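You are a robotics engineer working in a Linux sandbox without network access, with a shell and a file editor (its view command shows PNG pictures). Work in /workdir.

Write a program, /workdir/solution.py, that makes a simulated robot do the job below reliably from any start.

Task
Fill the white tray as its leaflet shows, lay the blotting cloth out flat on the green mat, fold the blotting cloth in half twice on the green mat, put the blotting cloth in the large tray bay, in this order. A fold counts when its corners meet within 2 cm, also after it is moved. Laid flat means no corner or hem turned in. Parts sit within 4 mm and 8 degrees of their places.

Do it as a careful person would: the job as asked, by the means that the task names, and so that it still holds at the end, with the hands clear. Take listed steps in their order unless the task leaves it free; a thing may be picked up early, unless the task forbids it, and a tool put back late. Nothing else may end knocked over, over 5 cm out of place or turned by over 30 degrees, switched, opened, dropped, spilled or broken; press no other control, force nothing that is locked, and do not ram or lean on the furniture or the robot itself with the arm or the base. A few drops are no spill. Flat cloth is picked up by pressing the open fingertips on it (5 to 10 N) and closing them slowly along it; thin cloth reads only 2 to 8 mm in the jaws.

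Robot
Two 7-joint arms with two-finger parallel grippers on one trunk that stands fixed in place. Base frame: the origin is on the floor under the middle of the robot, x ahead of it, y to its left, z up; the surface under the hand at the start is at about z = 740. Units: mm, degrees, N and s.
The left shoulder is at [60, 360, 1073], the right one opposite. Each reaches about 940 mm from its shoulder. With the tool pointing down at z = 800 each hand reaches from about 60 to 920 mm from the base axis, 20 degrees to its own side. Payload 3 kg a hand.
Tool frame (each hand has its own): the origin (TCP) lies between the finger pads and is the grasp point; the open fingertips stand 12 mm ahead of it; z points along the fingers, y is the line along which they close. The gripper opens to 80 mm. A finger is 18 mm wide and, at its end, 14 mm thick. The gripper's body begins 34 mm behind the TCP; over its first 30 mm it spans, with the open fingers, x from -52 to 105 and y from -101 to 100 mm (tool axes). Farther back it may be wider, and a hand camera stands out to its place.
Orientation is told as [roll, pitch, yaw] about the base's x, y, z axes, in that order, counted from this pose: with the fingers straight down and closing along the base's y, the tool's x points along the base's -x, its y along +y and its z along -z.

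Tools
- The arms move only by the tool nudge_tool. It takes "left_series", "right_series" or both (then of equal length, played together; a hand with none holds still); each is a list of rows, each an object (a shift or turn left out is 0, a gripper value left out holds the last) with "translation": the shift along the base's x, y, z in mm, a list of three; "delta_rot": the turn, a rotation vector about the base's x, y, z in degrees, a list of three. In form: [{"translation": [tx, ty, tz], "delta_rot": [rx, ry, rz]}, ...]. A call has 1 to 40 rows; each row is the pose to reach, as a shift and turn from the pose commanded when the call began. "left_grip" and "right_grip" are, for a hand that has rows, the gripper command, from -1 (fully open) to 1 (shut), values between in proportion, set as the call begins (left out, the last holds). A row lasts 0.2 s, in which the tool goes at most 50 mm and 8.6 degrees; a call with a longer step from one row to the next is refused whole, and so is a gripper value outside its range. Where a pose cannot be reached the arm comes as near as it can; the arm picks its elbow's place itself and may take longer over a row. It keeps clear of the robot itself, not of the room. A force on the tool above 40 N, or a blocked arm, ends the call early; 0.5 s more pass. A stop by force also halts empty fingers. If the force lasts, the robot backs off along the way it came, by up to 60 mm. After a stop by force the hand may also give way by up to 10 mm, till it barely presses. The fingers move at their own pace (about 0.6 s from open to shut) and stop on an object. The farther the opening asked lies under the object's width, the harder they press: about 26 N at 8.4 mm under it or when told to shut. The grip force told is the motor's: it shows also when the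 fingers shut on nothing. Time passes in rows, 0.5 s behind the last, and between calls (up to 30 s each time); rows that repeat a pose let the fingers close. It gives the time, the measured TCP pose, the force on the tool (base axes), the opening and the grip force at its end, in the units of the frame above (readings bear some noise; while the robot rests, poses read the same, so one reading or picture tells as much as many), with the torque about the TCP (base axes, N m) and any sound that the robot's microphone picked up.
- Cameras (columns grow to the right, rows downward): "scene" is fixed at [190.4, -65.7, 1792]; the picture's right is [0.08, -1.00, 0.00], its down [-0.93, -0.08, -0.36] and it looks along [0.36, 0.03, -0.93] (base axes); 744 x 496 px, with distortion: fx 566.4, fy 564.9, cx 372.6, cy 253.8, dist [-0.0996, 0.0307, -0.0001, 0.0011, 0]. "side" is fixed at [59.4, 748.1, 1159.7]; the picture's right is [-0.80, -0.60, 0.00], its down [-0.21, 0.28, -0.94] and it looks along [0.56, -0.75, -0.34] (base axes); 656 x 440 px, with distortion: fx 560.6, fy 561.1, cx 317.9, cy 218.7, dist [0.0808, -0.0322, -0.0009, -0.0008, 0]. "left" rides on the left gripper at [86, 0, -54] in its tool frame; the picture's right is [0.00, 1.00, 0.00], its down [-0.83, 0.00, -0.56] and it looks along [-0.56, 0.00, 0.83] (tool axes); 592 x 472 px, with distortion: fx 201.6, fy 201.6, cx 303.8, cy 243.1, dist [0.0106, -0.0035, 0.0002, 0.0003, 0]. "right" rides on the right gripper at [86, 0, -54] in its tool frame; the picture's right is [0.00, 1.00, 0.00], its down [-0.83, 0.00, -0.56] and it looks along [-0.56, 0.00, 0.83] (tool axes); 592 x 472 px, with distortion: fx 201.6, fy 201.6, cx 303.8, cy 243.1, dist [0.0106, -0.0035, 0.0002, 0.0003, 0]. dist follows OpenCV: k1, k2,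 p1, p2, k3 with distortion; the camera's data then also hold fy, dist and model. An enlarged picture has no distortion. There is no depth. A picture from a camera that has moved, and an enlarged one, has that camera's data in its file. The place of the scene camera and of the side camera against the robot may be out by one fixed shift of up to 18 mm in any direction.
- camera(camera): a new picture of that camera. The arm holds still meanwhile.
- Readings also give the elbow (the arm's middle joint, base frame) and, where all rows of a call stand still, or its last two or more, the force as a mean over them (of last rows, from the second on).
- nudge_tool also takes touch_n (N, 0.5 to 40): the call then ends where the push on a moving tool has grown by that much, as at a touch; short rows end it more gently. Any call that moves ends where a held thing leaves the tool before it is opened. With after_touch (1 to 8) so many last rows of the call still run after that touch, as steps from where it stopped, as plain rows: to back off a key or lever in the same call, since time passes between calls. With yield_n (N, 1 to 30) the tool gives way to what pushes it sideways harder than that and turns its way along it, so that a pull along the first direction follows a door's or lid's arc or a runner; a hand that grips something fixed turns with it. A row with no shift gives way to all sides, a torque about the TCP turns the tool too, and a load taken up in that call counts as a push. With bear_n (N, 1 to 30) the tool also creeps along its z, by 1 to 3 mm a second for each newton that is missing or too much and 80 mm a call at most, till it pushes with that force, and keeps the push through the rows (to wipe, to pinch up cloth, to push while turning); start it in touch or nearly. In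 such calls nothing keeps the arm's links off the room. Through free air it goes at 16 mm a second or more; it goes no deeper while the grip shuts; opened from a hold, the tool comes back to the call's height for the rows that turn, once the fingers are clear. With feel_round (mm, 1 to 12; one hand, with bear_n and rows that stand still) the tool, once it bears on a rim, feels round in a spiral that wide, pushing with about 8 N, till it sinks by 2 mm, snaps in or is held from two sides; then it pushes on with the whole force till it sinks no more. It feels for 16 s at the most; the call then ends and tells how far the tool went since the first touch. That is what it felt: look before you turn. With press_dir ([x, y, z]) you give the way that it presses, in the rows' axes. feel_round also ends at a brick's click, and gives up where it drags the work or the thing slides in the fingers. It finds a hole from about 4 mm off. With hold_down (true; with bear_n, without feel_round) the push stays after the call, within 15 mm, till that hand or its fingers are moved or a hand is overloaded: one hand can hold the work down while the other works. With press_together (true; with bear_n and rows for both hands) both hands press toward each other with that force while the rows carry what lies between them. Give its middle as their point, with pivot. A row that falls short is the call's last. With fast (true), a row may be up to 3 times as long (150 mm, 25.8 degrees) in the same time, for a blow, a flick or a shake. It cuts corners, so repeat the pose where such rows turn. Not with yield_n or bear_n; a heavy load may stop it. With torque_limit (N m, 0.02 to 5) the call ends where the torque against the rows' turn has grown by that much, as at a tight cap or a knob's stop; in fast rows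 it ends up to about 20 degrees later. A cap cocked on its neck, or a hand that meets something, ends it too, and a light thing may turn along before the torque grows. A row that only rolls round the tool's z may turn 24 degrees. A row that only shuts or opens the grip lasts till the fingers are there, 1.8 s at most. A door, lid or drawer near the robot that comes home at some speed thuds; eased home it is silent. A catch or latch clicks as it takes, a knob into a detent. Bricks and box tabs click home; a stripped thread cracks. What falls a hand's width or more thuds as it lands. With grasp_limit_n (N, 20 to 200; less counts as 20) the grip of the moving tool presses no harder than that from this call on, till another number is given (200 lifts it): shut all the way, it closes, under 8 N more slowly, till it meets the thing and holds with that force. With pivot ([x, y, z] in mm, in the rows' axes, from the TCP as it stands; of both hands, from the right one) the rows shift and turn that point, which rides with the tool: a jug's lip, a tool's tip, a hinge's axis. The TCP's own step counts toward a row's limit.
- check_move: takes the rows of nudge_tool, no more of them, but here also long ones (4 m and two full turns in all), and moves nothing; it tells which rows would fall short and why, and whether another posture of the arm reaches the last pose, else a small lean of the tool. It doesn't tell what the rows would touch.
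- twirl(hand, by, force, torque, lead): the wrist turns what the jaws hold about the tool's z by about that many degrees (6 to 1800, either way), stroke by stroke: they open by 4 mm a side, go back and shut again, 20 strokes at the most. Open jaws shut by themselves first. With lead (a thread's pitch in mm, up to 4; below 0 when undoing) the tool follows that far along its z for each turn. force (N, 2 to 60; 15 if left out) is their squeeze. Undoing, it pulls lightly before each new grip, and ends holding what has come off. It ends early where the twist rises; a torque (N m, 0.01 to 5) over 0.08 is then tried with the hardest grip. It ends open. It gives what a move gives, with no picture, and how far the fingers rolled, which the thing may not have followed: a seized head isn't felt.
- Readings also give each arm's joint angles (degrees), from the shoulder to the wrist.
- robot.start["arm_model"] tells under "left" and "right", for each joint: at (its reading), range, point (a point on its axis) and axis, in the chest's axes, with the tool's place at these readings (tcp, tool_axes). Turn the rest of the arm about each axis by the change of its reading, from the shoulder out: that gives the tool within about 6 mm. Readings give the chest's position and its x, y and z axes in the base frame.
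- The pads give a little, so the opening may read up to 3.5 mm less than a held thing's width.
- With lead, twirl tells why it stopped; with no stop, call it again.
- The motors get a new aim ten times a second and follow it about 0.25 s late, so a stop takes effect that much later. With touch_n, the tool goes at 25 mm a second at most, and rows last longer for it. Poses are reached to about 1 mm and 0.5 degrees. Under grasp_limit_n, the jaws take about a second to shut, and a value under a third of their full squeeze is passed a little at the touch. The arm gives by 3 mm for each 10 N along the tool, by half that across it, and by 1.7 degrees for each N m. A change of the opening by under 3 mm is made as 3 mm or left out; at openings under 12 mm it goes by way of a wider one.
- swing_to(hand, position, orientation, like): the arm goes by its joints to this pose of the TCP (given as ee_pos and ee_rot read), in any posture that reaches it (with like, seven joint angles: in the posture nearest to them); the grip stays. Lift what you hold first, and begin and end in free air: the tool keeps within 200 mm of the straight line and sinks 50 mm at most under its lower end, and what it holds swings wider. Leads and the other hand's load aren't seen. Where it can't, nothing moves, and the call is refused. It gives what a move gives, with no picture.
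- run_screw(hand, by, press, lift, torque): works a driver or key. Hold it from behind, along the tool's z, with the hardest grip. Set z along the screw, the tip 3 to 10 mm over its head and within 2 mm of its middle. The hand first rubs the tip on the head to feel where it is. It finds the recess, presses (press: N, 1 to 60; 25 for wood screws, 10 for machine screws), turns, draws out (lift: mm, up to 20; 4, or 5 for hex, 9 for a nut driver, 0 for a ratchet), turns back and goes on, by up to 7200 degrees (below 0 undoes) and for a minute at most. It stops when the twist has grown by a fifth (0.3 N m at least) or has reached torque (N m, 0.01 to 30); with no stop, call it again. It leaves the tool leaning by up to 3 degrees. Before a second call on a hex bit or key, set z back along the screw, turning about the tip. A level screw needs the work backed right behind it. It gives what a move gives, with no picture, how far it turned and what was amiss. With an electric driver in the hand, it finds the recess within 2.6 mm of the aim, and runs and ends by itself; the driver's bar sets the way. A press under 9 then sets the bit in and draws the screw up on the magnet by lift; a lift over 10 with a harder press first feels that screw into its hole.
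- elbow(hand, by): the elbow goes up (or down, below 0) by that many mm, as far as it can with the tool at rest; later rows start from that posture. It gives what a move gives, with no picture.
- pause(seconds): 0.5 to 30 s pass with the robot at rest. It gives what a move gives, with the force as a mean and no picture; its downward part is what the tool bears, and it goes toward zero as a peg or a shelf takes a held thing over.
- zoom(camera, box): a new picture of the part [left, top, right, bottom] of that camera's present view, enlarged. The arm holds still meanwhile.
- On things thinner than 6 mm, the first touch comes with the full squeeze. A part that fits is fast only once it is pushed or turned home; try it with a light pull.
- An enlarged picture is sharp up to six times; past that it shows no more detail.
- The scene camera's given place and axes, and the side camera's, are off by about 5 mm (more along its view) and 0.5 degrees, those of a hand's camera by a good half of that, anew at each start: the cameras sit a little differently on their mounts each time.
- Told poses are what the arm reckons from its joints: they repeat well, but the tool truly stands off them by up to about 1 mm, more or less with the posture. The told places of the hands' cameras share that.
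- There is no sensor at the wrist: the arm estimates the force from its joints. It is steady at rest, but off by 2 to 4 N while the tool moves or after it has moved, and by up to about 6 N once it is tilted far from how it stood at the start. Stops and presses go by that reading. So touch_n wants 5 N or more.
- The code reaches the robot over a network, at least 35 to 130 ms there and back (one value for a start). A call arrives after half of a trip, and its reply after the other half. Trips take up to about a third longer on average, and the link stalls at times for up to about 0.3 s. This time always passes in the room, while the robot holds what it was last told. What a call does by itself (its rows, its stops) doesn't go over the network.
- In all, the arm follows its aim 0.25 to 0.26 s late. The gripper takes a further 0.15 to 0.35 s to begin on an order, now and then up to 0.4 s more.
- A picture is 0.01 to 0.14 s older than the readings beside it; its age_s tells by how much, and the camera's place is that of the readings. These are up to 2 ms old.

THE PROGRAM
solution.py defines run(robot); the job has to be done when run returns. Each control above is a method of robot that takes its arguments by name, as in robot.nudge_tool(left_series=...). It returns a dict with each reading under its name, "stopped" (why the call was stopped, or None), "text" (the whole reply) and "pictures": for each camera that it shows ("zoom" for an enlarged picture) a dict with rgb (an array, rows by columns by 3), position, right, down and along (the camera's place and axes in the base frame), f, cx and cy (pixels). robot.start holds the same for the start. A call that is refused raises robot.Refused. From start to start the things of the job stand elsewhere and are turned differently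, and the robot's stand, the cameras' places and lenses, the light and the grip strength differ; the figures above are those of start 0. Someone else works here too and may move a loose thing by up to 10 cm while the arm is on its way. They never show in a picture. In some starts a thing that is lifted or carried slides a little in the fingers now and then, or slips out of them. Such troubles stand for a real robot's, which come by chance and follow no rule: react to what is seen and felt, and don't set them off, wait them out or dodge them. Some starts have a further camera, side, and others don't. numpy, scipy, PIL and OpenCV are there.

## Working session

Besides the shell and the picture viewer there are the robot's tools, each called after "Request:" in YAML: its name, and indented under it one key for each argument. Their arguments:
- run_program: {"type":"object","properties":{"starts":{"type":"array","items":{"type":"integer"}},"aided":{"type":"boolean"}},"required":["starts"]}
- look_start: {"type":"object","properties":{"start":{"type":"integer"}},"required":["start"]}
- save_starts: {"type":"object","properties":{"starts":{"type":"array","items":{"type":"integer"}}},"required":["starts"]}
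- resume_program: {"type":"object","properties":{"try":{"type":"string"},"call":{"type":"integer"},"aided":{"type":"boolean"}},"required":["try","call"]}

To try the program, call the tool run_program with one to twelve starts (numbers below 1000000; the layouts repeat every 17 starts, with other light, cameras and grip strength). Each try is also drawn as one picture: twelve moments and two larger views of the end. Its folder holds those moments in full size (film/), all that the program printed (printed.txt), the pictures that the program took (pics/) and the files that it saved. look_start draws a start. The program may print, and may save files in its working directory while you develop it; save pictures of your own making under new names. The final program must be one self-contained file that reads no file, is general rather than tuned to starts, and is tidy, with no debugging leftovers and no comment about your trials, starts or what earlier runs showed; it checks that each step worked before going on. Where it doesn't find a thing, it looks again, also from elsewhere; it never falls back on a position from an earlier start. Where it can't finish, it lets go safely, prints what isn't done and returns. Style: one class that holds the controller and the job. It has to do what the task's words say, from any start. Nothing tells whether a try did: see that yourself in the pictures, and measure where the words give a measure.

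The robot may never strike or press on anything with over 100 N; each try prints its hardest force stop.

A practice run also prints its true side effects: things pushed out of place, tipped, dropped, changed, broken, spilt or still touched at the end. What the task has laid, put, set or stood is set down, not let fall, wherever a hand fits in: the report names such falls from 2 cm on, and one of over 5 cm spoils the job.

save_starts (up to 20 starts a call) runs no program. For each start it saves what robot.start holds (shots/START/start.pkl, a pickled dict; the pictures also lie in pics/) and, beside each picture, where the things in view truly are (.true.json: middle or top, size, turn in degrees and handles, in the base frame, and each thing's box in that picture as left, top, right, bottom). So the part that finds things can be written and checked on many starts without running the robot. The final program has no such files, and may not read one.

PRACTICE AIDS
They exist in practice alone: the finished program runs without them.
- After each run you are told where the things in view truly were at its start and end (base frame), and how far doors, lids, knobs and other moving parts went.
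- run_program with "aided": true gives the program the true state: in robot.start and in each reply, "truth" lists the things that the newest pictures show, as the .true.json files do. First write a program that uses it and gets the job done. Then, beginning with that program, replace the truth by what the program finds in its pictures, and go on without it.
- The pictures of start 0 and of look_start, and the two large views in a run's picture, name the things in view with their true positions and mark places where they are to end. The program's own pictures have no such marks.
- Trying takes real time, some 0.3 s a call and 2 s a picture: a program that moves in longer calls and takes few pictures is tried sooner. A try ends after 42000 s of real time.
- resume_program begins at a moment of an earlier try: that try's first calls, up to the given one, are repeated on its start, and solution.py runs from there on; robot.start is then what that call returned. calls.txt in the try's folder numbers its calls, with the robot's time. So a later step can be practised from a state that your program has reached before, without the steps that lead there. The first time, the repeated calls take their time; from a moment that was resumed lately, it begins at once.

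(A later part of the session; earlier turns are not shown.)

Request:
run_program:
  starts: [17,18,19,20,21,22,24,25,26,27,28,29]
  aided: true

```text
start 17: the program ran to its end; ended at 878 s after 404 calls; force stops 4, the hardest at 43 N; side effects: none; picture: runs/073_start17/film.png
truly, at the start (base frame, mm): build-up tray middle [523.0, 42.0, 752.0], turned 110.0 degrees; welled mixing plate middle [729.0, 245.0, 747.0], turned 1.0 degrees; rinsing cup middle [709.0, 353.0, 765.0], turned -118.0 degrees; build-up brush middle [740.0, 14.0, 763.0], turned -89.0 degrees; blotting cloth middle [522.0, 296.0, 742.0], its own corners [[376.0, 333.0, 741.0], [398.0, 206.0, 741.0], [655.0, 198.0, 741.0], [606.0, 227.0, 752.0]], 59% lying open; green mat top [555.0, -255.0, 740.0], turned -90.0 degrees; large tray bay top [472.0, 24.0, 744.0], turned 110.0 degrees; premolar die middle [800.0, -144.0, 760.0], turned -90.0 degrees; incisor section middle [801.0, -186.0, 763.0], turned -90.0 degrees; premolar section middle [800.0, -103.0, 762.0], turned -90.0 degrees; molar die middle [800.0, -228.0, 760.0], turned -90.0 degrees; wooden brush rest middle [739.0, 27.0, 752.0], turned -89.0 degrees; canine die middle [845.0, -144.0, 760.0], turned -90.0 degrees; single molar section middle [845.0, -186.0, 762.0], turned -90.0 degrees; double molar section middle [845.0, -102.0, 762.0], turned -90.0 degrees; canine section middle [845.0, -228.0, 763.0], turned -90.0 degrees
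truly, at the end (base frame, mm): build-up tray middle [511.0, 43.0, 752.0], turned 109.0 degrees; welled mixing plate middle [604.0, 31.0, 751.0], turned -71.0 degrees; rinsing cup middle [572.0, 124.0, 769.0], turned -113.0 degrees; build-up brush middle [638.0, 85.0, 763.0], turned 109.0 degrees; blotting cloth middle [571.0, -286.0, 743.0], its own corners [[483.0, -450.0, 741.0], [640.0, -377.0, 743.0], [636.0, -129.0, 745.0], [424.0, -190.0, 742.0]], 77% lying open; green mat top [555.0, -255.0, 740.0], turned -90.0 degrees; large tray bay top [460.0, 26.0, 744.0], turned 109.0 degrees
slid [  0. -12.]
plan r s-30 lean[0.0, 0.0]
STOP ['<genexpr>', 'slide'] t at 40 N (t S 0 0.89 0.909 [98,93,121,81] z 757.0
STOP ['<genexpr>', 'slide'] t at 40 N (t S 0 0.83 0.854 [98,93,101,132] z 755.0
STOP ['<genexpr>', 'slide'] t at 41 N (t STOP ['<genexpr>', 'slide'] t at 43 N (t S 0 0.78 0.795 [104,92,106,87] z 764.0
slid [-12.   4.]
off cup [-3.3, 1.0, 0.0] err [0.4, 3.0, 0.0]
off brush [-4.6, 0.6, 0.5] err [-0.1, -0.2, -0.3]
plan r s20 lean[0.0, 0.0]
S 0 0.79 0.804 [98,93,106,94] z 759.0
S 0 0.8 0.819 [98,93,111,93] z 759.0
S 0 0.81 0.824 [98,92,115,89] z 758.0
S 0 0.77 0.787 [98,92,130,93] z 767.0
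S 0 0.77 0.781 [99,93,137,93] z 760.0
Stopped: the cloth did not lie as it should. Not done: lay the cloth out flat, fold it once, fold it a second time, put it in the bay.
END [[-2, 0, 0], [-1, 0, 0], [-2, 1, 0]] 877.5

start 18: the program ran to its end; ended at 488 s after 241 calls; force stops 0; side effects: none; picture: runs/073_start18/film.png
truly, at the start (base frame, mm): build-up tray middle [572.0, -49.0, 752.0], turned -157.0 degrees; welled mixing plate middle [748.0, 207.0, 747.0], turned -87.0 degrees; rinsing cup middle [746.0, 304.0, 765.0], turned 85.0 degrees; build-up brush middle [816.0, 158.0, 744.0], turned 83.0 degrees; blotting cloth middle [567.0, 256.0, 742.0], its own corners [[418.0, 282.0, 741.0], [450.0, 156.0, 741.0], [707.0, 168.0, 741.0], [656.0, 193.0, 752.0]], 60% lying open; green mat top [605.0, -305.0, 740.0], turned -90.0 degrees; large tray bay top [593.0, -99.0, 744.0], turned -157.0 degrees; wooden brush rest middle [781.0, 74.0, 752.0], turned -101.0 degrees
truly, at the end (base frame, mm): build-up tray middle [583.0, -18.0, 752.0], turned -172.0 degrees; welled mixing plate middle [612.0, 72.0, 751.0], turned 8.0 degrees; rinsing cup middle [514.0, 58.0, 769.0], turned 85.0 degrees; build-up brush middle [565.0, 115.0, 763.0], turned -172.0 degrees; blotting cloth middle [588.0, -70.0, 747.0], its own corners [[530.0, -150.0, 748.0], [530.0, -144.0, 745.0], [528.0, -140.0, 752.0], [525.0, -141.0, 749.0]], 26% lying open; green mat top [605.0, -305.0, 740.0], turned -90.0 degrees; large tray bay top [591.0, -71.0, 744.0], turned -172.0 degrees; wooden brush rest middle [771.0, 70.0, 752.0], turned -90.0 degrees
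slid [12. 32.]
plan brush none
plan brush none
rake brush True
plan l s20 lean[0.0, 0.0]
S 1 1.0 1.005 [101,92,93,90] z 746.0
S 2 [2,3,1] [-3,-6,1] [278,136,276,134]
S 3 GAP 6 [[1,2,1],[-4,3,2],[-2,5,3]] [134,133,137,140] 755.0
S 4 GAP 11 [[0,-6,3],[-5,3,4],[-2,4,7]] [141,127,138,141] 762.0
Done: the tray is filled and the folded cloth lies in its large bay.
END [[-1, -1, -1], [0, -1, 0], [-1, 0, 0]] 487.4

start 19: the program ran to its end; ended at 498 s after 250 calls; force stops 0; side effects: none; picture: runs/073_start19/film.png
truly, at the start (base frame, mm): build-up tray middle [582.0, -47.0, 752.0], turned 15.0 degrees; welled mixing plate middle [757.0, 234.0, 747.0], turned -91.0 degrees; rinsing cup middle [817.0, 324.0, 765.0], turned -179.0 degrees; build-up brush middle [823.0, 192.0, 744.0], turned -97.0 degrees; blotting cloth middle [572.0, 246.0, 742.0], its own corners [[426.0, 283.0, 741.0], [448.0, 156.0, 741.0], [705.0, 148.0, 741.0], [656.0, 177.0, 752.0]], 59% lying open; green mat top [605.0, -305.0, 740.0], turned -90.0 degrees; large tray bay top [568.0, 5.0, 744.0], turned 15.0 degrees; premolar die middle [850.0, -194.0, 760.0], turned -90.0 degrees; premolar section middle [850.0, -153.0, 762.0], turned -90.0 degrees; incisor section middle [851.0, -236.0, 763.0], turned -90.0 degrees; molar die middle [850.0, -278.0, 760.0], turned -90.0 degrees; canine die middle [895.0, -194.0, 760.0], turned -90.0 degrees; single molar section middle [895.0, -236.0, 762.0], turned -90.0 degrees; double molar section middle [895.0, -152.0, 762.0], turned -90.0 degrees; canine section middle [895.0, -278.0, 763.0], turned -90.0 degrees; die rack middle [895.0, -215.0, 753.0], turned -90.0 degrees
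truly, at the end (base frame, mm): build-up tray middle [581.0, -30.0, 752.0], turned 1.0 degrees; welled mixing plate middle [542.0, -115.0, 751.0], turned -179.0 degrees; rinsing cup middle [641.0, -113.0, 769.0], turned 175.0 degrees; build-up brush middle [585.0, -164.0, 763.0], turned 1.0 degrees; blotting cloth middle [582.0, 24.0, 751.0], its own corners [[520.0, -52.0, 748.0], [543.0, -36.0, 745.0], [515.0, -38.0, 751.0], [520.0, -47.0, 748.0]], 24% lying open; green mat top [605.0, -305.0, 740.0], turned -90.0 degrees; large tray bay top [580.0, 24.0, 744.0], turned 1.0 degrees; wooden brush rest middle [795.0, 27.0, 752.0], turned -90.0 degrees; premolar section middle [850.0, -153.0, 762.0], turned -90.0 degrees; premolar die middle [850.0, -194.0, 760.0], turned -90.0 degrees; incisor section middle [851.0, -236.0, 763.0], turned -90.0 degrees; double molar section middle [895.0, -152.0, 762.0], turned -90.0 degrees; molar die middle [850.0, -278.0, 760.0], turned -90.0 degrees; canine die middle [895.0, -194.0, 760.0], turned -90.0 degrees; single molar section middle [895.0, -236.0, 762.0], turned -90.0 degrees; die rack middle [895.0, -215.0, 753.0], turned -90.0 degrees
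truly, parts that move: door lever turns from 0 (shut) to 40 (open) degrees: -0 at the start, -0 to -0 on the way, -0 at the end
slid [ 0. 16.]
mb [0.2, 2.2, -1.3]
plan brush none
plan brush none
Trying again: the brush has been moved.
mb [0.5, 2.4, -3.3]
plan l s10 lean[0.0, 0.0]
off brush [1.7, 0.5, -0.0] err [-1.2, -0.3, 0.2]
S 1 1.0 1.016 [99,92,90,92] z 746.0
S 2 [-1,5,0] [-2,-7,5] [281,130,278,129]
S 3 GAP 9 [[-1,7,0],[0,5,1],[2,8,3]] [139,132,138,138] 757.0
S 4 GAP 29 [[-23,-16,3],[-23,-11,3],[-28,-2,6]] [140,101,129,139] 771.0
off brush [1.6, 0.5, -0.1] err [-1.1, -0.3, 0.3]
Done: the tray is filled and the folded cloth lies in its large bay.
END [[0, 0, 0], [1, 0, 0], [2, 0, 0]] 497.0

start 20: the program ran to its end; ended at 472 s after 244 calls; force stops 0; side effects: none; picture: runs/073_start20/film.png
truly, at the start (base frame, mm): build-up tray middle [418.0, -139.0, 752.0], turned 174.0 degrees; welled mixing plate middle [666.0, 179.0, 747.0], turned 90.0 degrees; rinsing cup middle [685.0, 291.0, 765.0], turned 95.0 degrees; build-up brush middle [669.0, 133.0, 759.0], turned 117.0 degrees; blotting cloth middle [404.0, 193.0, 743.0], its own corners [[260.0, 232.0, 741.0], [279.0, 105.0, 741.0], [535.0, 93.0, 741.0], [487.0, 123.0, 752.0]], 59% lying open; green mat top [455.0, -355.0, 740.0], turned -90.0 degrees; large tray bay top [413.0, -193.0, 744.0], turned 174.0 degrees; premolar section middle [700.0, -203.0, 762.0], turned -90.0 degrees; premolar die middle [700.0, -244.0, 760.0], turned -90.0 degrees; incisor section middle [701.0, -286.0, 763.0], turned -90.0 degrees; molar die middle [700.0, -328.0, 760.0], turned -90.0 degrees; double molar section middle [745.0, -202.0, 762.0], turned -90.0 degrees; canine die middle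 [745.0, -244.0, 760.0], turned -90.0 degrees; single molar section middle [745.0, -286.0, 762.0], turned -90.0 degrees; die rack middle [745.0, -265.0, 753.0], turned -90.0 degrees; canine section middle [745.0, -328.0, 763.0], turned -90.0 degrees
truly, at the end (base frame, mm): build-up tray middle [421.0, -96.0, 752.0], turned 180.0 degrees; welled mixing plate middle [461.0, -11.0, 751.0], turned 180.0 degrees; rinsing cup middle [363.0, -12.0, 769.0], turned 90.0 degrees; build-up brush middle [419.0, 38.0, 763.0], turned 180.0 degrees; blotting cloth middle [420.0, -147.0, 748.0], its own corners [[353.0, -219.0, 750.0], [355.0, -214.0, 745.0], [355.0, -210.0, 752.0], [350.0, -211.0, 750.0]], 26% lying open; green mat top [455.0, -355.0, 740.0], turned -90.0 degrees; large tray bay top [421.0, -150.0, 744.0], turned 180.0 degrees; ball nut middle [535.0, -727.0, 752.0], turned -90.0 degrees; ball nut middle [535.0, -593.0, 752.0], turned -90.0 degrees; joint cover middle [602.0, -727.0, 747.0], turned -90.0 degrees; joint cover middle [602.0, -593.0, 747.0], turned -90.0 degrees
truly, parts that move: door lever turns from 0 (shut) to 40 (open) degrees: -0 at the start, -0 to -0 on the way, -0 at the end
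slid [ 0. 44.]
mb [-1.8, -1.4, -0.9]
plan l s30 lean[0.0, 0.0]
mb [2.1, 0.9, -1.4]
plan r s20 lean[0.0, 0.0]
off brush [2.0, 0.0, -0.0] err [-0.6, -0.1, 0.2]
S 1 0.99 1.008 [101,92,90,93] z 746.0
S 2 [-1,3,1] [-6,-8,2] [278,134,280,129]
S 3 GAP 6 [[-1,3,0],[-4,4,1],[2,3,2]] [134,133,137,141] 757.0
S 4 GAP 9 [[-2,-5,5],[-5,3,5],[0,4,7]] [139,137,133,139] 763.0
off brush [2.0, 0.2, 0.4] err [-0.6, -0.3, -0.2]
Done: the tray is filled and the folded cloth lies in its large bay.
END [[0, -1, 0], [0, 0, 0], [2, 0, 0]] 469.3

start 21: the program ran to its end; ended at 438 s after 243 calls; force stops 0; side effects: none; picture: runs/073_start21/film.png
truly, at the start (base frame, mm): build-up tray middle [592.0, 47.0, 752.0], turned -88.0 degrees; welled mixing plate middle [740.0, 251.0, 747.0], turned -92.0 degrees; rinsing cup middle [810.0, 332.0, 765.0], turned -3.0 degrees; build-up brush middle [838.0, 33.0, 763.0], turned -80.0 degrees; blotting cloth middle [566.0, 302.0, 742.0], its own corners [[417.0, 328.0, 741.0], [449.0, 201.0, 741.0], [706.0, 215.0, 741.0], [655.0, 240.0, 752.0]], 59% lying open; green mat top [605.0, -255.0, 740.0], turned -90.0 degrees; large tray bay top [646.0, 49.0, 744.0], turned -88.0 degrees; premolar section middle [850.0, -103.0, 762.0], turned -90.0 degrees; premolar die middle [850.0, -144.0, 760.0], turned -90.0 degrees; incisor section middle [851.0, -186.0, 763.0], turned -90.0 degrees; molar die middle [850.0, -228.0, 760.0], turned -90.0 degrees; wooden brush rest middle [836.0, 45.0, 752.0], turned -80.0 degrees; double molar section middle [895.0, -102.0, 762.0], turned -90.0 degrees; canine die middle [895.0, -144.0, 760.0], turned -90.0 degrees
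truly, at the end (base frame, mm): build-up tray middle [593.0, 47.0, 752.0], turned -88.0 degrees; welled mixing plate middle [507.0, 85.0, 751.0], turned -88.0 degrees; rinsing cup middle [511.0, -14.0, 769.0], turned 2.0 degrees; build-up brush middle [459.0, 44.0, 763.0], turned -88.0 degrees; blotting cloth middle [647.0, 53.0, 747.0], its own corners [[570.0, -8.0, 745.0], [573.0, -6.0, 745.0], [574.0, -2.0, 752.0], [574.0, -5.0, 747.0]], 26% lying open; green mat top [605.0, -255.0, 740.0], turned -90.0 degrees; large tray bay top [647.0, 49.0, 744.0], turned -88.0 degrees; wooden brush rest middle [836.0, 45.0, 752.0], turned -79.0 degrees; premolar section middle [850.0, -103.0, 762.0], turned -90.0 degrees
off cup [-2.0, -2.1, 0.0] err [2.1, -1.8, 0.0]
mb [-1.7, 0.9, 0.2]
plan l s-10 lean[13.0, -6.0]
S 1 1.0 1.012 [96,93,90,93] z 746.0
S 2 [-1,5,0] [-2,-7,4] [280,130,278,129]
S 3 GAP 6 [[-1,5,0],[-2,6,1],[1,5,2]] [138,130,137,139] 756.0
S 4 GAP 10 [[-3,-2,0],[1,1,2],[1,4,7]] [138,133,138,139] 760.0
Done: the tray is filled and the folded cloth lies in its large bay.
END [[-1, -1, 0], [0, 0, 0], [-2, 0, 0]] 437.1

start 22: the program ran to its end; ended at 254 s after 133 calls; force stops 0; side effects: none; picture: runs/073_start22/film.png
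truly, at the start (base frame, mm): build-up tray middle [523.0, -11.0, 752.0], turned 85.0 degrees; welled mixing plate middle [746.0, 240.0, 747.0], turned -90.0 degrees; rinsing cup middle [715.0, 365.0, 765.0], turned -61.0 degrees; build-up brush middle [758.0, 158.0, 753.0], turned -81.0 degrees; blotting cloth middle [522.0, 296.0, 742.0], its own corners [[376.0, 333.0, 741.0], [398.0, 206.0, 741.0], [655.0, 198.0, 741.0], [606.0, 227.0, 752.0]], 59% lying open; green mat top [555.0, -255.0, 740.0], turned -90.0 degrees; large tray bay top [470.0, -6.0, 744.0], turned 85.0 degrees; incisor section middle [801.0, -186.0, 763.0], turned -90.0 degrees; premolar die middle [800.0, -144.0, 760.0], turned -90.0 degrees; premolar section middle [800.0, -103.0, 762.0], turned -90.0 degrees; molar die middle [800.0, -228.0, 760.0], turned -90.0 degrees; single molar section middle [845.0, -186.0, 762.0], turned -90.0 degrees; canine die middle [845.0, -144.0, 760.0], turned -90.0 degrees; double molar section middle [845.0, -102.0, 762.0], turned -90.0 degrees; canine section middle [845.0, -228.0, 763.0], turned -90.0 degrees; die rack middle [845.0, -165.0, 753.0], turned -90.0 degrees
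truly, at the end (base frame, mm): build-up tray middle [523.0, -11.0, 752.0], turned 85.0 degrees; welled mixing plate middle [603.0, -58.0, 760.0], turned -92.0 degrees; rinsing cup middle [630.0, 43.0, 777.0], turned -64.0 degrees; build-up brush middle [620.0, -31.0, 754.0], turned -75.0 degrees; blotting cloth middle [522.0, 296.0, 742.0], its own corners [[376.0, 333.0, 741.0], [398.0, 206.0, 741.0], [655.0, 198.0, 741.0], [606.0, 227.0, 752.0]], 59% lying open; green mat top [555.0, -255.0, 740.0], turned -90.0 degrees; large tray bay top [470.0, -6.0, 744.0], turned 85.0 degrees
plan l s0 lean[18.0, 3.0]
STOP ['carry_part', 'line_up'] manded pose  Trying again: the brush left the fingers.
plan plate none
plan plate none
rake plate True
STOP ['carry_part', 'line_up'] anded pose i Trying again: the plate left the fingers.
off plate [1.9, -2.8, 0.0] err [-1.8, 1.6, 8.5]
Stopped: the cup was not found. Not done: put the cup in the tray, put the brush in the tray, lay the cloth out flat, fold it once, fold it a second time, put it in the bay.
END [[0, 0, 8], [5, -18, 8], [-11, 36, -9]] 254.1

start 24: the program ran to its end; ended at 485 s after 249 calls; force stops 0; side effects: none; picture: runs/073_start24/film.png
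truly, at the start (base frame, mm): build-up tray middle [591.0, -134.0, 752.0], turned -156.0 degrees; welled mixing plate middle [820.0, 153.0, 747.0], turned 34.0 degrees; rinsing cup middle [709.0, 309.0, 765.0], turned 28.0 degrees; build-up brush middle [838.0, -40.0, 763.0], turned -116.0 degrees; blotting cloth middle [555.0, 192.0, 743.0], its own corners [[409.0, 230.0, 741.0], [431.0, 101.0, 741.0], [688.0, 95.0, 741.0], [638.0, 123.0, 753.0]], 59% lying open; green mat top [605.0, -355.0, 740.0], turned -90.0 degrees; large tray bay top [614.0, -183.0, 744.0], turned -156.0 degrees; premolar die middle [850.0, -244.0, 760.0], turned -90.0 degrees; incisor section middle [851.0, -286.0, 763.0], turned -90.0 degrees; premolar section middle [850.0, -203.0, 762.0], turned -90.0 degrees; molar die middle [850.0, -328.0, 760.0], turned -90.0 degrees
truly, at the end (base frame, mm): build-up tray middle [592.0, -92.0, 752.0], turned -175.0 degrees; welled mixing plate middle [625.0, -4.0, 751.0], turned 5.0 degrees; rinsing cup middle [527.0, -12.0, 769.0], turned 26.0 degrees; build-up brush middle [581.0, 42.0, 763.0], turned -175.0 degrees; blotting cloth middle [594.0, -145.0, 749.0], its own corners [[531.0, -221.0, 745.0], [529.0, -211.0, 745.0], [538.0, -215.0, 750.0], [531.0, -215.0, 746.0]], 26% lying open; green mat top [605.0, -355.0, 740.0], turned -90.0 degrees; large tray bay top [596.0, -145.0, 744.0], turned -175.0 degrees; wooden brush rest middle [843.0, -29.0, 752.0], turned -117.0 degrees
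slid [ 0. 44.]
off cup [-0.0, 2.7, 0.0] err [-1.2, 3.9, 0.0]
mb [-1.2, -0.5, -2.1]
plan r s9 lean[11.0, 13.0]
S 1 0.98 1.01 [103,93,90,95] z 747.0
S 2 [1,0,1] [-16,-9,1] [269,135,276,137]
S 3 GAP 13 [[1,1,1],[-3,2,1],[10,3,3]] [137,135,137,140] 759.0
S 4 GAP 11 [[2,-10,0],[2,-4,1],[9,-4,5]] [142,133,136,139] 765.0
off cup [-0.2, 2.2, 0.0] err [-1.3, 3.3, 0.0]
Done: the tray is filled and the folded cloth lies in its large bay.
END [[-1, -1, 0], [0, -1, 0], [-1, 0, 0]] 484.4

start 25: the program ran to its end; ended at 406 s after 214 calls; force stops 0; side effects: none; picture: runs/073_start25/film.png
truly, at the start (base frame, mm): build-up tray middle [520.0, 41.0, 752.0], turned -91.0 degrees; welled mixing plate middle [721.0, 221.0, 747.0], turned -92.0 degrees; rinsing cup middle [765.0, 335.0, 765.0], turned -135.0 degrees; build-up brush middle [799.0, 104.0, 760.0], turned -86.0 degrees; blotting cloth middle [500.0, 298.0, 742.0], its own corners [[354.0, 332.0, 741.0], [378.0, 204.0, 741.0], [635.0, 204.0, 741.0], [586.0, 232.0, 752.0]], 60% lying open; green mat top [555.0, -255.0, 740.0], turned -90.0 degrees; large tray bay top [574.0, 41.0, 744.0], turned -91.0 degrees; incisor section middle [801.0, -186.0, 763.0], turned -90.0 degrees; premolar die middle [800.0, -144.0, 760.0], turned -90.0 degrees; molar die middle [800.0, -228.0, 760.0], turned -90.0 degrees; premolar section middle [800.0, -102.0, 762.0], turned -90.0 degrees; single molar section middle [845.0, -186.0, 762.0], turned -90.0 degrees; canine die middle [845.0, -144.0, 760.0], turned -90.0 degrees; canine section middle [845.0, -228.0, 763.0], turned -90.0 degrees; double molar section middle [845.0, -102.0, 762.0], turned -90.0 degrees; die rack middle [845.0, -165.0,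 753.0], turned -90.0 degrees
truly, at the end (base frame, mm): build-up tray middle [521.0, 41.0, 752.0], turned -91.0 degrees; welled mixing plate middle [438.0, 82.0, 751.0], turned -90.0 degrees; rinsing cup middle [436.0, -15.0, 769.0], turned -129.0 degrees; build-up brush middle [387.0, 42.0, 763.0], turned -91.0 degrees; blotting cloth middle [573.0, 42.0, 747.0], its own corners [[505.0, -29.0, 749.0], [505.0, -25.0, 745.0], [509.0, -21.0, 751.0], [504.0, -20.0, 749.0]], 25% lying open; green mat top [555.0, -255.0, 740.0], turned -90.0 degrees; large tray bay top [575.0, 40.0, 744.0], turned -91.0 degrees
off cup [-1.8, 0.4, 0.0] err [-0.7, -1.3, 0.0]
plan l s-11 lean[8.0, 1.0]
S 1 0.99 1.008 [98,93,88,92] z 747.0
S 2 [2,2,1] [-2,-6,7] [279,137,278,133]
S 3 GAP 7 [[1,3,1],[-4,5,2],[-1,5,3]] [138,132,138,140] 755.0
S 4 GAP 9 [[0,-4,4],[-1,5,4],[4,4,6]] [139,132,138,140] 761.0
Done: the tray is filled and the folded cloth lies in its large bay.
END [[0, 0, 0], [-1, 0, 0], [1, 1, 0]] 405.7

start 26: the program ran to its end; ended at 566 s after 289 calls; force stops 0; side effects: none; picture: runs/073_start26/film.png
truly, at the start (base frame, mm): build-up tray middle [577.0, -73.0, 752.0], turned -14.0 degrees; welled mixing plate middle [812.0, 237.0, 747.0], turned -107.0 degrees; rinsing cup middle [778.0, 344.0, 765.0], turned -141.0 degrees; build-up brush middle [847.0, 148.0, 744.0], turned 91.0 degrees; blotting cloth middle [562.0, 254.0, 742.0], its own corners [[421.0, 309.0, 741.0], [428.0, 179.0, 741.0], [682.0, 142.0, 741.0], [638.0, 176.0, 752.0]], 59% lying open; green mat top [605.0, -305.0, 740.0], turned -90.0 degrees; large tray bay top [591.0, -20.0, 744.0], turned -14.0 degrees; incisor section middle [851.0, -236.0, 763.0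], turned -90.0 degrees; premolar die middle [850.0, -194.0, 760.0], turned -90.0 degrees; molar die middle [850.0, -278.0, 760.0], turned -90.0 degrees; premolar section middle [850.0, -153.0, 762.0], turned -90.0 degrees; single molar section middle [895.0, -236.0, 762.0], turned -90.0 degrees; canine die middle [895.0, -194.0, 760.0], turned -90.0 degrees; canine section middle [895.0, -278.0, 763.0], turned -90.0 degrees; double molar section middle [895.0, -152.0, 762.0], turned -90.0 degrees; die rack middle [895.0, -215.0, 753.0], turned -90.0 degrees
truly, at the end (base frame, mm): build-up tray middle [577.0, -33.0, 752.0], turned 0.0 degrees; welled mixing plate middle [537.0, -118.0, 751.0], turned -180.0 degrees; rinsing cup middle [636.0, -117.0, 769.0], turned -159.0 degrees; build-up brush middle [580.0, -167.0, 763.0], turned 0.0 degrees; blotting cloth middle [576.0, 22.0, 748.0], its own corners [[521.0, -57.0, 745.0], [521.0, -28.0, 745.0], [517.0, -47.0, 754.0], [517.0, -51.0, 750.0]], 27% lying open; green mat top [605.0, -305.0, 740.0], turned -90.0 degrees; large tray bay top [577.0, 21.0, 744.0], turned 0.0 degrees; wooden brush rest middle [795.0, 27.0, 752.0], turned -90.0 degrees; premolar section middle [850.0, -153.0, 762.0], turned -90.0 degrees; premolar die middle [850.0, -194.0, 760.0], turned -90.0 degrees; incisor section middle [851.0, -236.0, 763.0], turned -90.0 degrees; molar die middle [850.0, -278.0, 760.0], turned -90.0 degrees; double molar section middle [895.0, -152.0, 762.0], turned -90.0 degrees; canine die middle [895.0, -194.0, 760.0], turned -90.0 degrees; single molar section middle [895.0, -236.0, 762.0], turned -90.0 degrees; die rack middle [895.0, -215.0, 753.0], turned -90.0 degrees
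truly, parts that move: door lever turns from 0 (shut) to 40 (open) degrees: -0 at the start, -0 to -0 on the way, -0 at the end
slid [ 0. 40.]
mb [0.4, 0.7, 1.4]
plan brush none
plan brush none
rake brush True
mb [0.3, 1.5, 2.0]
plan brush none
plan brush none
rake brush True
mb [-0.3, 0.7, 1.3]
plan l s10 lean[0.0, 0.0]
off brush [2.6, 0.5, 0.0] err [-0.3, 0.6, 0.2]
S 1 1.0 1.016 [98,93,90,81] z 747.0
S 2 [-3,6,0] [-4,-7,-1] [282,133,277,131]
S 3 GAP 11 [[-3,6,0],[-9,6,1],[-6,6,2]] [134,137,137,142] 757.0
S 4 GAP 29 [[0,-29,0],[-4,-23,5],[-4,-19,9]] [139,132,138,142] 760.0
off brush [2.6, 0.5, 0.4] err [-0.2, 0.5, -0.2]
Done: the tray is filled and the folded cloth lies in its large bay.
END [[0, -1, 0], [1, 0, 0], [3, 0, 0]] 565.0

start 27: the program ran to its end; ended at 198 s after 102 calls; force stops 0; side effects: none; picture: runs/073_start27/film.png
truly, at the start (base frame, mm): build-up tray middle [529.0, -44.0, 752.0], turned 89.0 degrees; welled mixing plate middle [750.0, 101.0, 747.0], turned -105.0 degrees; rinsing cup middle [703.0, 217.0, 765.0], turned 73.0 degrees; build-up brush middle [779.0, 215.0, 744.0], turned 101.0 degrees; blotting cloth middle [522.0, 196.0, 742.0], its own corners [[376.0, 233.0, 741.0], [398.0, 106.0, 741.0], [655.0, 98.0, 741.0], [606.0, 127.0, 752.0]], 59% lying open; green mat top [555.0, -355.0, 740.0], turned -90.0 degrees; large tray bay top [475.0, -43.0, 744.0], turned 89.0 degrees; premolar section middle [800.0, -203.0, 762.0], turned -90.0 degrees; premolar die middle [800.0, -244.0, 760.0], turned -90.0 degrees; incisor section middle [801.0, -286.0, 763.0], turned -90.0 degrees; molar die middle [800.0, -328.0, 760.0], turned -90.0 degrees; wooden brush rest middle [745.0, -23.0, 752.0], turned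 -90.0 degrees; double molar section middle [845.0, -202.0, 762.0], turned -90.0 degrees; canine die middle [845.0, -244.0, 760.0], turned -90.0 degrees; single molar section middle [845.0, -286.0, 762.0], turned -90.0 degrees; die rack middle [845.0, -265.0, 753.0], turned -90.0 degrees
truly, at the end (base frame, mm): build-up tray middle [478.0, -149.0, 752.0], turned 68.0 degrees; welled mixing plate middle [541.0, -217.0, 751.0], turned -112.0 degrees; rinsing cup middle [577.0, -126.0, 773.0], turned 52.0 degrees; build-up brush middle [779.0, 215.0, 744.0], turned 101.0 degrees; blotting cloth middle [522.0, 196.0, 742.0], its own corners [[376.0, 233.0, 741.0], [398.0, 106.0, 741.0], [655.0, 98.0, 741.0], [606.0, 127.0, 752.0]], 59% lying open; green mat top [555.0, -355.0, 740.0], turned -90.0 degrees; large tray bay top [428.0, -128.0, 744.0], turned 68.0 degrees
slid [-12. -20.]
Stopped: the cup was not found. Not done: put the cup in the tray, put the brush in the tray, lay the cloth out flat, fold it once, fold it a second time, put it in the bay.
END [[1, 0, 0], [0, 1, 4], [450, -8, -19]] 198.0

start 28: the program ran to its end; ended at 516 s after 253 calls; force stops 0; side effects: none; picture: runs/073_start28/film.png
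truly, at the start (base frame, mm): build-up tray middle [600.0, 23.0, 752.0], turned -5.0 degrees; welled mixing plate middle [748.0, 247.0, 747.0], turned -93.0 degrees; rinsing cup middle [821.0, 361.0, 765.0], turned -118.0 degrees; build-up brush middle [785.0, 105.0, 744.0], turned 120.0 degrees; blotting cloth middle [572.0, 296.0, 742.0], its own corners [[426.0, 334.0, 741.0], [448.0, 206.0, 741.0], [705.0, 199.0, 741.0], [656.0, 227.0, 752.0]], 59% lying open; green mat top [605.0, -255.0, 740.0], turned -90.0 degrees; large tray bay top [605.0, 77.0, 744.0], turned -5.0 degrees; incisor section middle [851.0, -186.0, 763.0], turned -90.0 degrees; premolar die middle [850.0, -144.0, 760.0], turned -90.0 degrees; molar die middle [850.0, -228.0, 760.0], turned -90.0 degrees; premolar section middle [850.0, -102.0, 762.0], turned -90.0 degrees; wooden brush rest middle [782.0, 29.0, 752.0], turned -73.0 degrees; single molar section middle [895.0, -186.0, 762.0], turned -90.0 degrees; canine die middle [895.0, -144.0, 760.0], turned -90.0 degrees; canine section middle [895.0, -228.0, 763.0], turned -90.0 degrees; double molar section middle [895.0, -102.0, 762.0], turned -90.0 degrees
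truly, at the end (base frame, mm): build-up tray middle [598.0, 22.0, 752.0], turned -1.0 degrees; welled mixing plate middle [556.0, -61.0, 751.0], turned -1.0 degrees; rinsing cup middle [654.0, -62.0, 769.0], turned -107.0 degrees; build-up brush middle [595.0, -112.0, 763.0], turned -1.0 degrees; blotting cloth middle [597.0, 79.0, 747.0], its own corners [[528.0, 8.0, 747.0], [528.0, 12.0, 745.0], [533.0, 17.0, 750.0], [528.0, 16.0, 747.0]], 26% lying open; green mat top [605.0, -255.0, 740.0], turned -90.0 degrees; large tray bay top [599.0, 76.0, 744.0], turned -1.0 degrees
truly, parts that move: door lever turns from 0 (shut) to 40 (open) degrees: -0 at the start, -0 to -0 on the way, -0 at the end
slid [0. 0.]
plan l s10 lean[0.0, 0.0]
off brush [4.5, 0.6, 0.0] err [0.4, 0.8, 0.2]
mb [0.4, 0.9, -2.4]
plan l s10 lean[0.0, 0.0]
S 1 0.99 1.01 [99,93,93,90] z 747.0
S 2 [-1,4,3] [-2,-8,5] [279,135,276,134]
S 3 GAP 9 [[0,3,0],[-5,7,1],[-2,7,2]] [132,134,139,141] 756.0
S 4 GAP 11 [[0,-4,2],[0,4,2],[5,5,5]] [139,132,137,141] 761.0
Done: the tray is filled and the folded cloth lies in its large bay.
END [[-1, 0, 0], [-1, 1, 0], [-1, 0, 0]] 513.7

start 29: the program ran to its end; ended at 419 s after 226 calls; force stops 0; side effects: none; picture: runs/073_start29/film.png
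truly, at the start (base frame, mm): build-up tray middle [508.0, 62.0, 752.0], turned 163.0 degrees; welled mixing plate middle [711.0, 270.0, 747.0], turned 176.0 degrees; rinsing cup middle [763.0, 403.0, 765.0], turned -57.0 degrees; build-up brush middle [771.0, 117.0, 763.0], turned -108.0 degrees; blotting cloth middle [500.0, 361.0, 743.0], its own corners [[359.0, 408.0, 741.0], [371.0, 277.0, 741.0], [625.0, 253.0, 741.0], [578.0, 286.0, 752.0]], 60% lying open; green mat top [555.0, -205.0, 740.0], turned -90.0 degrees; large tray bay top [492.0, 10.0, 744.0], turned 163.0 degrees; premolar section middle [800.0, -53.0, 762.0], turned -90.0 degrees; premolar die middle [800.0, -94.0, 760.0], turned -90.0 degrees; incisor section middle [801.0, -136.0, 763.0], turned -90.0 degrees; molar die middle [800.0, -178.0, 760.0], turned -90.0 degrees; double molar section middle [845.0, -52.0, 762.0], turned -90.0 degrees; canine die middle [845.0, -94.0, 760.0], turned -90.0 degrees; single molar section middle [845.0, -136.0, 762.0], turned -90.0 degrees; die rack middle [845.0, -115.0, 753.0], turned -90.0 degrees; canine section middle [845.0, -178.0, 763.0], turned -90.0 degrees
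truly, at the end (base frame, mm): build-up tray middle [508.0, 81.0, 752.0], turned 172.0 degrees; welled mixing plate middle [559.0, 160.0, 751.0], turned 172.0 degrees; rinsing cup middle [462.0, 172.0, 769.0], turned -54.0 degrees; build-up brush middle [527.0, 214.0, 763.0], turned 172.0 degrees; blotting cloth middle [501.0, 26.0, 749.0], its own corners [[432.0, -40.0, 746.0], [452.0, -38.0, 745.0], [429.0, -29.0, 750.0], [428.0, -32.0, 745.0]], 26% lying open; green mat top [555.0, -205.0, 740.0], turned -90.0 degrees; large tray bay top [501.0, 28.0, 744.0], turned 172.0 degrees; wooden brush rest middle [775.0, 129.0, 752.0], turned -109.0 degrees
truly, parts that move: door lever turns from 0 (shut) to 40 (open) degrees: -0 at the start, -0 to -0 on the way, -0 at the end
slid [ 0. 20.]
mb [0.1, -0.8, -2.0]
plan l s10 lean[0.0, 0.0]
S 1 0.98 1.004 [101,93,100,87] z 747.0
S 2 [-1,3,0] [-3,-7,6] [278,133,276,133]
S 3 GAP 7 [[-1,2,0],[-6,4,0],[-3,3,2]] [132,133,137,139] 759.0
S 4 GAP 25 [[-20,-2,1],[-24,6,0],[-23,9,5]] [134,127,136,139] 761.0
Done: the tray is filled and the folded cloth lies in its large bay.
END [[0, -1, -1], [0, 0, 0], [0, 0, 0]] 418.8
```

```bash
cd /workdir
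for s in 19 26 29; do echo $s; ls runs/073_start$s/pics | tail -22 | grep png | tr '\n' ' '; echo; done; tail -32 runs/073_start19/calls.txt | tr '\n' ';'; sed -n 1,30p dev/topv.py; cat dev/mont.py
```

```text
19
248_right.png 259_right.png 274_zoom.png 275_scene.png 276_zoom.png 277_zoom.png 278_zoom.png 279_zoom.png 281_right.png 282_scene.png 283_scene.png 
26
291_right.png 301_right.png 316_zoom.png 317_scene.png 318_zoom.png 319_zoom.png 320_zoom.png 321_zoom.png 323_right.png 324_scene.png 325_scene.png 
29
223_scene.png 225_right.png 236_right.png 251_zoom.png 252_scene.png 253_zoom.png 254_zoom.png 255_zoom.png 256_zoom.png 258_left.png 259_scene.png 
219 438.5 s nudge_tool;220 440.2 s nudge_tool;221 442.5 s nudge_tool;222 444.7 s nudge_tool;223 450.3 s nudge_tool;224 451.1 s nudge_tool;225 454.9 s nudge_tool;226 459.6 s nudge_tool;227 459.7 s camera;228 465.2 s nudge_tool;229 467.2 s nudge_tool;230 468.4 s nudge_tool;231 470.0 s nudge_tool;232 473.1 s nudge_tool;233 475.7 s nudge_tool;234 476.7 s nudge_tool;235 478.2 s nudge_tool;236 479.2 s nudge_tool;237 480.8 s nudge_tool;238 482.4 s nudge_tool;239 486.6 s nudge_tool;240 491.7 s swing_to;241 491.8 s zoom;242 492.0 s camera;243 492.2 s zoom;244 492.3 s zoom;245 492.4 s zoom;246 492.6 s zoom;247 497.0 s nudge_tool;248 497.1 s camera;249 497.5 s camera;250 497.6 s camera;# topv.py out stage cols run... : top view (rectified) of the zoom taken after that stage (0 flat,1 strip,2 packet,3 bay)
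import sys,json,glob,pickle,cv2,numpy as np
out,stage,cols=sys.argv[1],int(sys.argv[2]),int(sys.argv[3]); ims=[]
for run in sys.argv[4:]:
    d='/workdir/runs/'+run; kept=pickle.load(open(d+'/kept.pkl','rb'))[0]
    if stage>=len(kept): continue
    o=kept[stage][1]; mid=(o.min(0)+o.max(0))/2; half=max(110,(o.max(0)-o.min(0)).max()/2+20)
    fs=sorted(glob.glob(d+'/pics/*.png')); sc=[i for i,f in enumerate(fs) if f.endswith('scene.png') and fs[i-1].endswith('zoom.png')]
    if stage>=len(sc): continue
    i=sc[stage]-1; best=None
    n=420; g=np.linspace(half,-half,n); P=np.stack([*np.meshgrid(mid[0]+g,mid[1]+g,indexing='ij'),np.full((n,n),742.)],-1); im=np.zeros((n,n,3),np.uint8)
    for f in fs[i::-1][:5]:
        if not f.endswith('zoom.png'): break
        j=json.load(open(f[:-4]+'.json')); q=(P-j['position'])@np.c_[j['right'],j['down'],j['along']]
        u=(q[...,0]/q[...,2]*j['f']+j['cx']).astype('f'); v=(q[...,1]/q[...,2]*j['f']+j['cy']).astype('f')
        r=cv2.remap(cv2.imread(f),u,v,cv2.INTER_LINEAR); im=np.where(im.sum(2,keepdims=True)==0,r,im)
    im=np.clip(im*(170/np.percentile(im[n//2-40:n//2+40,n//2-40:n//2+40,1],70).clip(60)),0,255).astype(np.uint8)
    cv2.putText(im,run[4:],(3,14),0,.5,(0,0,255),1); ims.append(im)
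while len(ims)%cols: ims.append(ims[0]*0)
cv2.imwrite(out,np.vstack([np.hstack(ims[i:i+cols]) for i in range(0,len(ims),cols)]))
import sys,cv2,numpy as np
# mont.py out cols width files...
out,cols,w=sys.argv[1],int(sys.argv[2]),int(sys.argv[3]); fs=sys.argv[4:]
ims=[]
for f in fs:
    im=cv2.imread(f); im=cv2.resize(im,(w,int(im.shape[0]*w/im.shape[1])),interpolation=cv2.INTER_AREA if w<im.shape[1] else cv2.INTER_CUBIC)
    cv2.putText(im,f.split('/')[-1][:-4][:24],(3,14),0,.45,(0,0,255),1); ims.append(im)
h=max(i.shape[0] for i in ims)
ims=[np.pad(i,((0,h-i.shape[0]),(0,0),(0,0))) for i in ims]
while len(ims)%cols: ims.append(ims[0]*0)
cv2.imwrite(out,np.vstack([np.hstack(ims[i:i+cols]) for i in range(0,len(ims),cols)]))
```

```bash
cd /workdir; L=""; for s in 19 26 29 18 21 28; do L="$L $(ls runs/073_start$s/pics/*_right.png | python3 -c "
import sys,os,glob
d='runs/073_start$s/pics/'
fs=sorted(glob.glob(d+'*.png')); sc=[i for i,f in enumerate(fs) if f.endswith('scene.png') and fs[i-1].endswith('zoom.png') and fs[i-2].endswith('right.png') and fs[i-3].endswith('right.png')]
i=sc[-1]; print(fs[i-3],fs[i-2],fs[i-1])")"; done; python3 dev/mont.py /tmp/a.png 6 330 $L
```

```text
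(no output)
```

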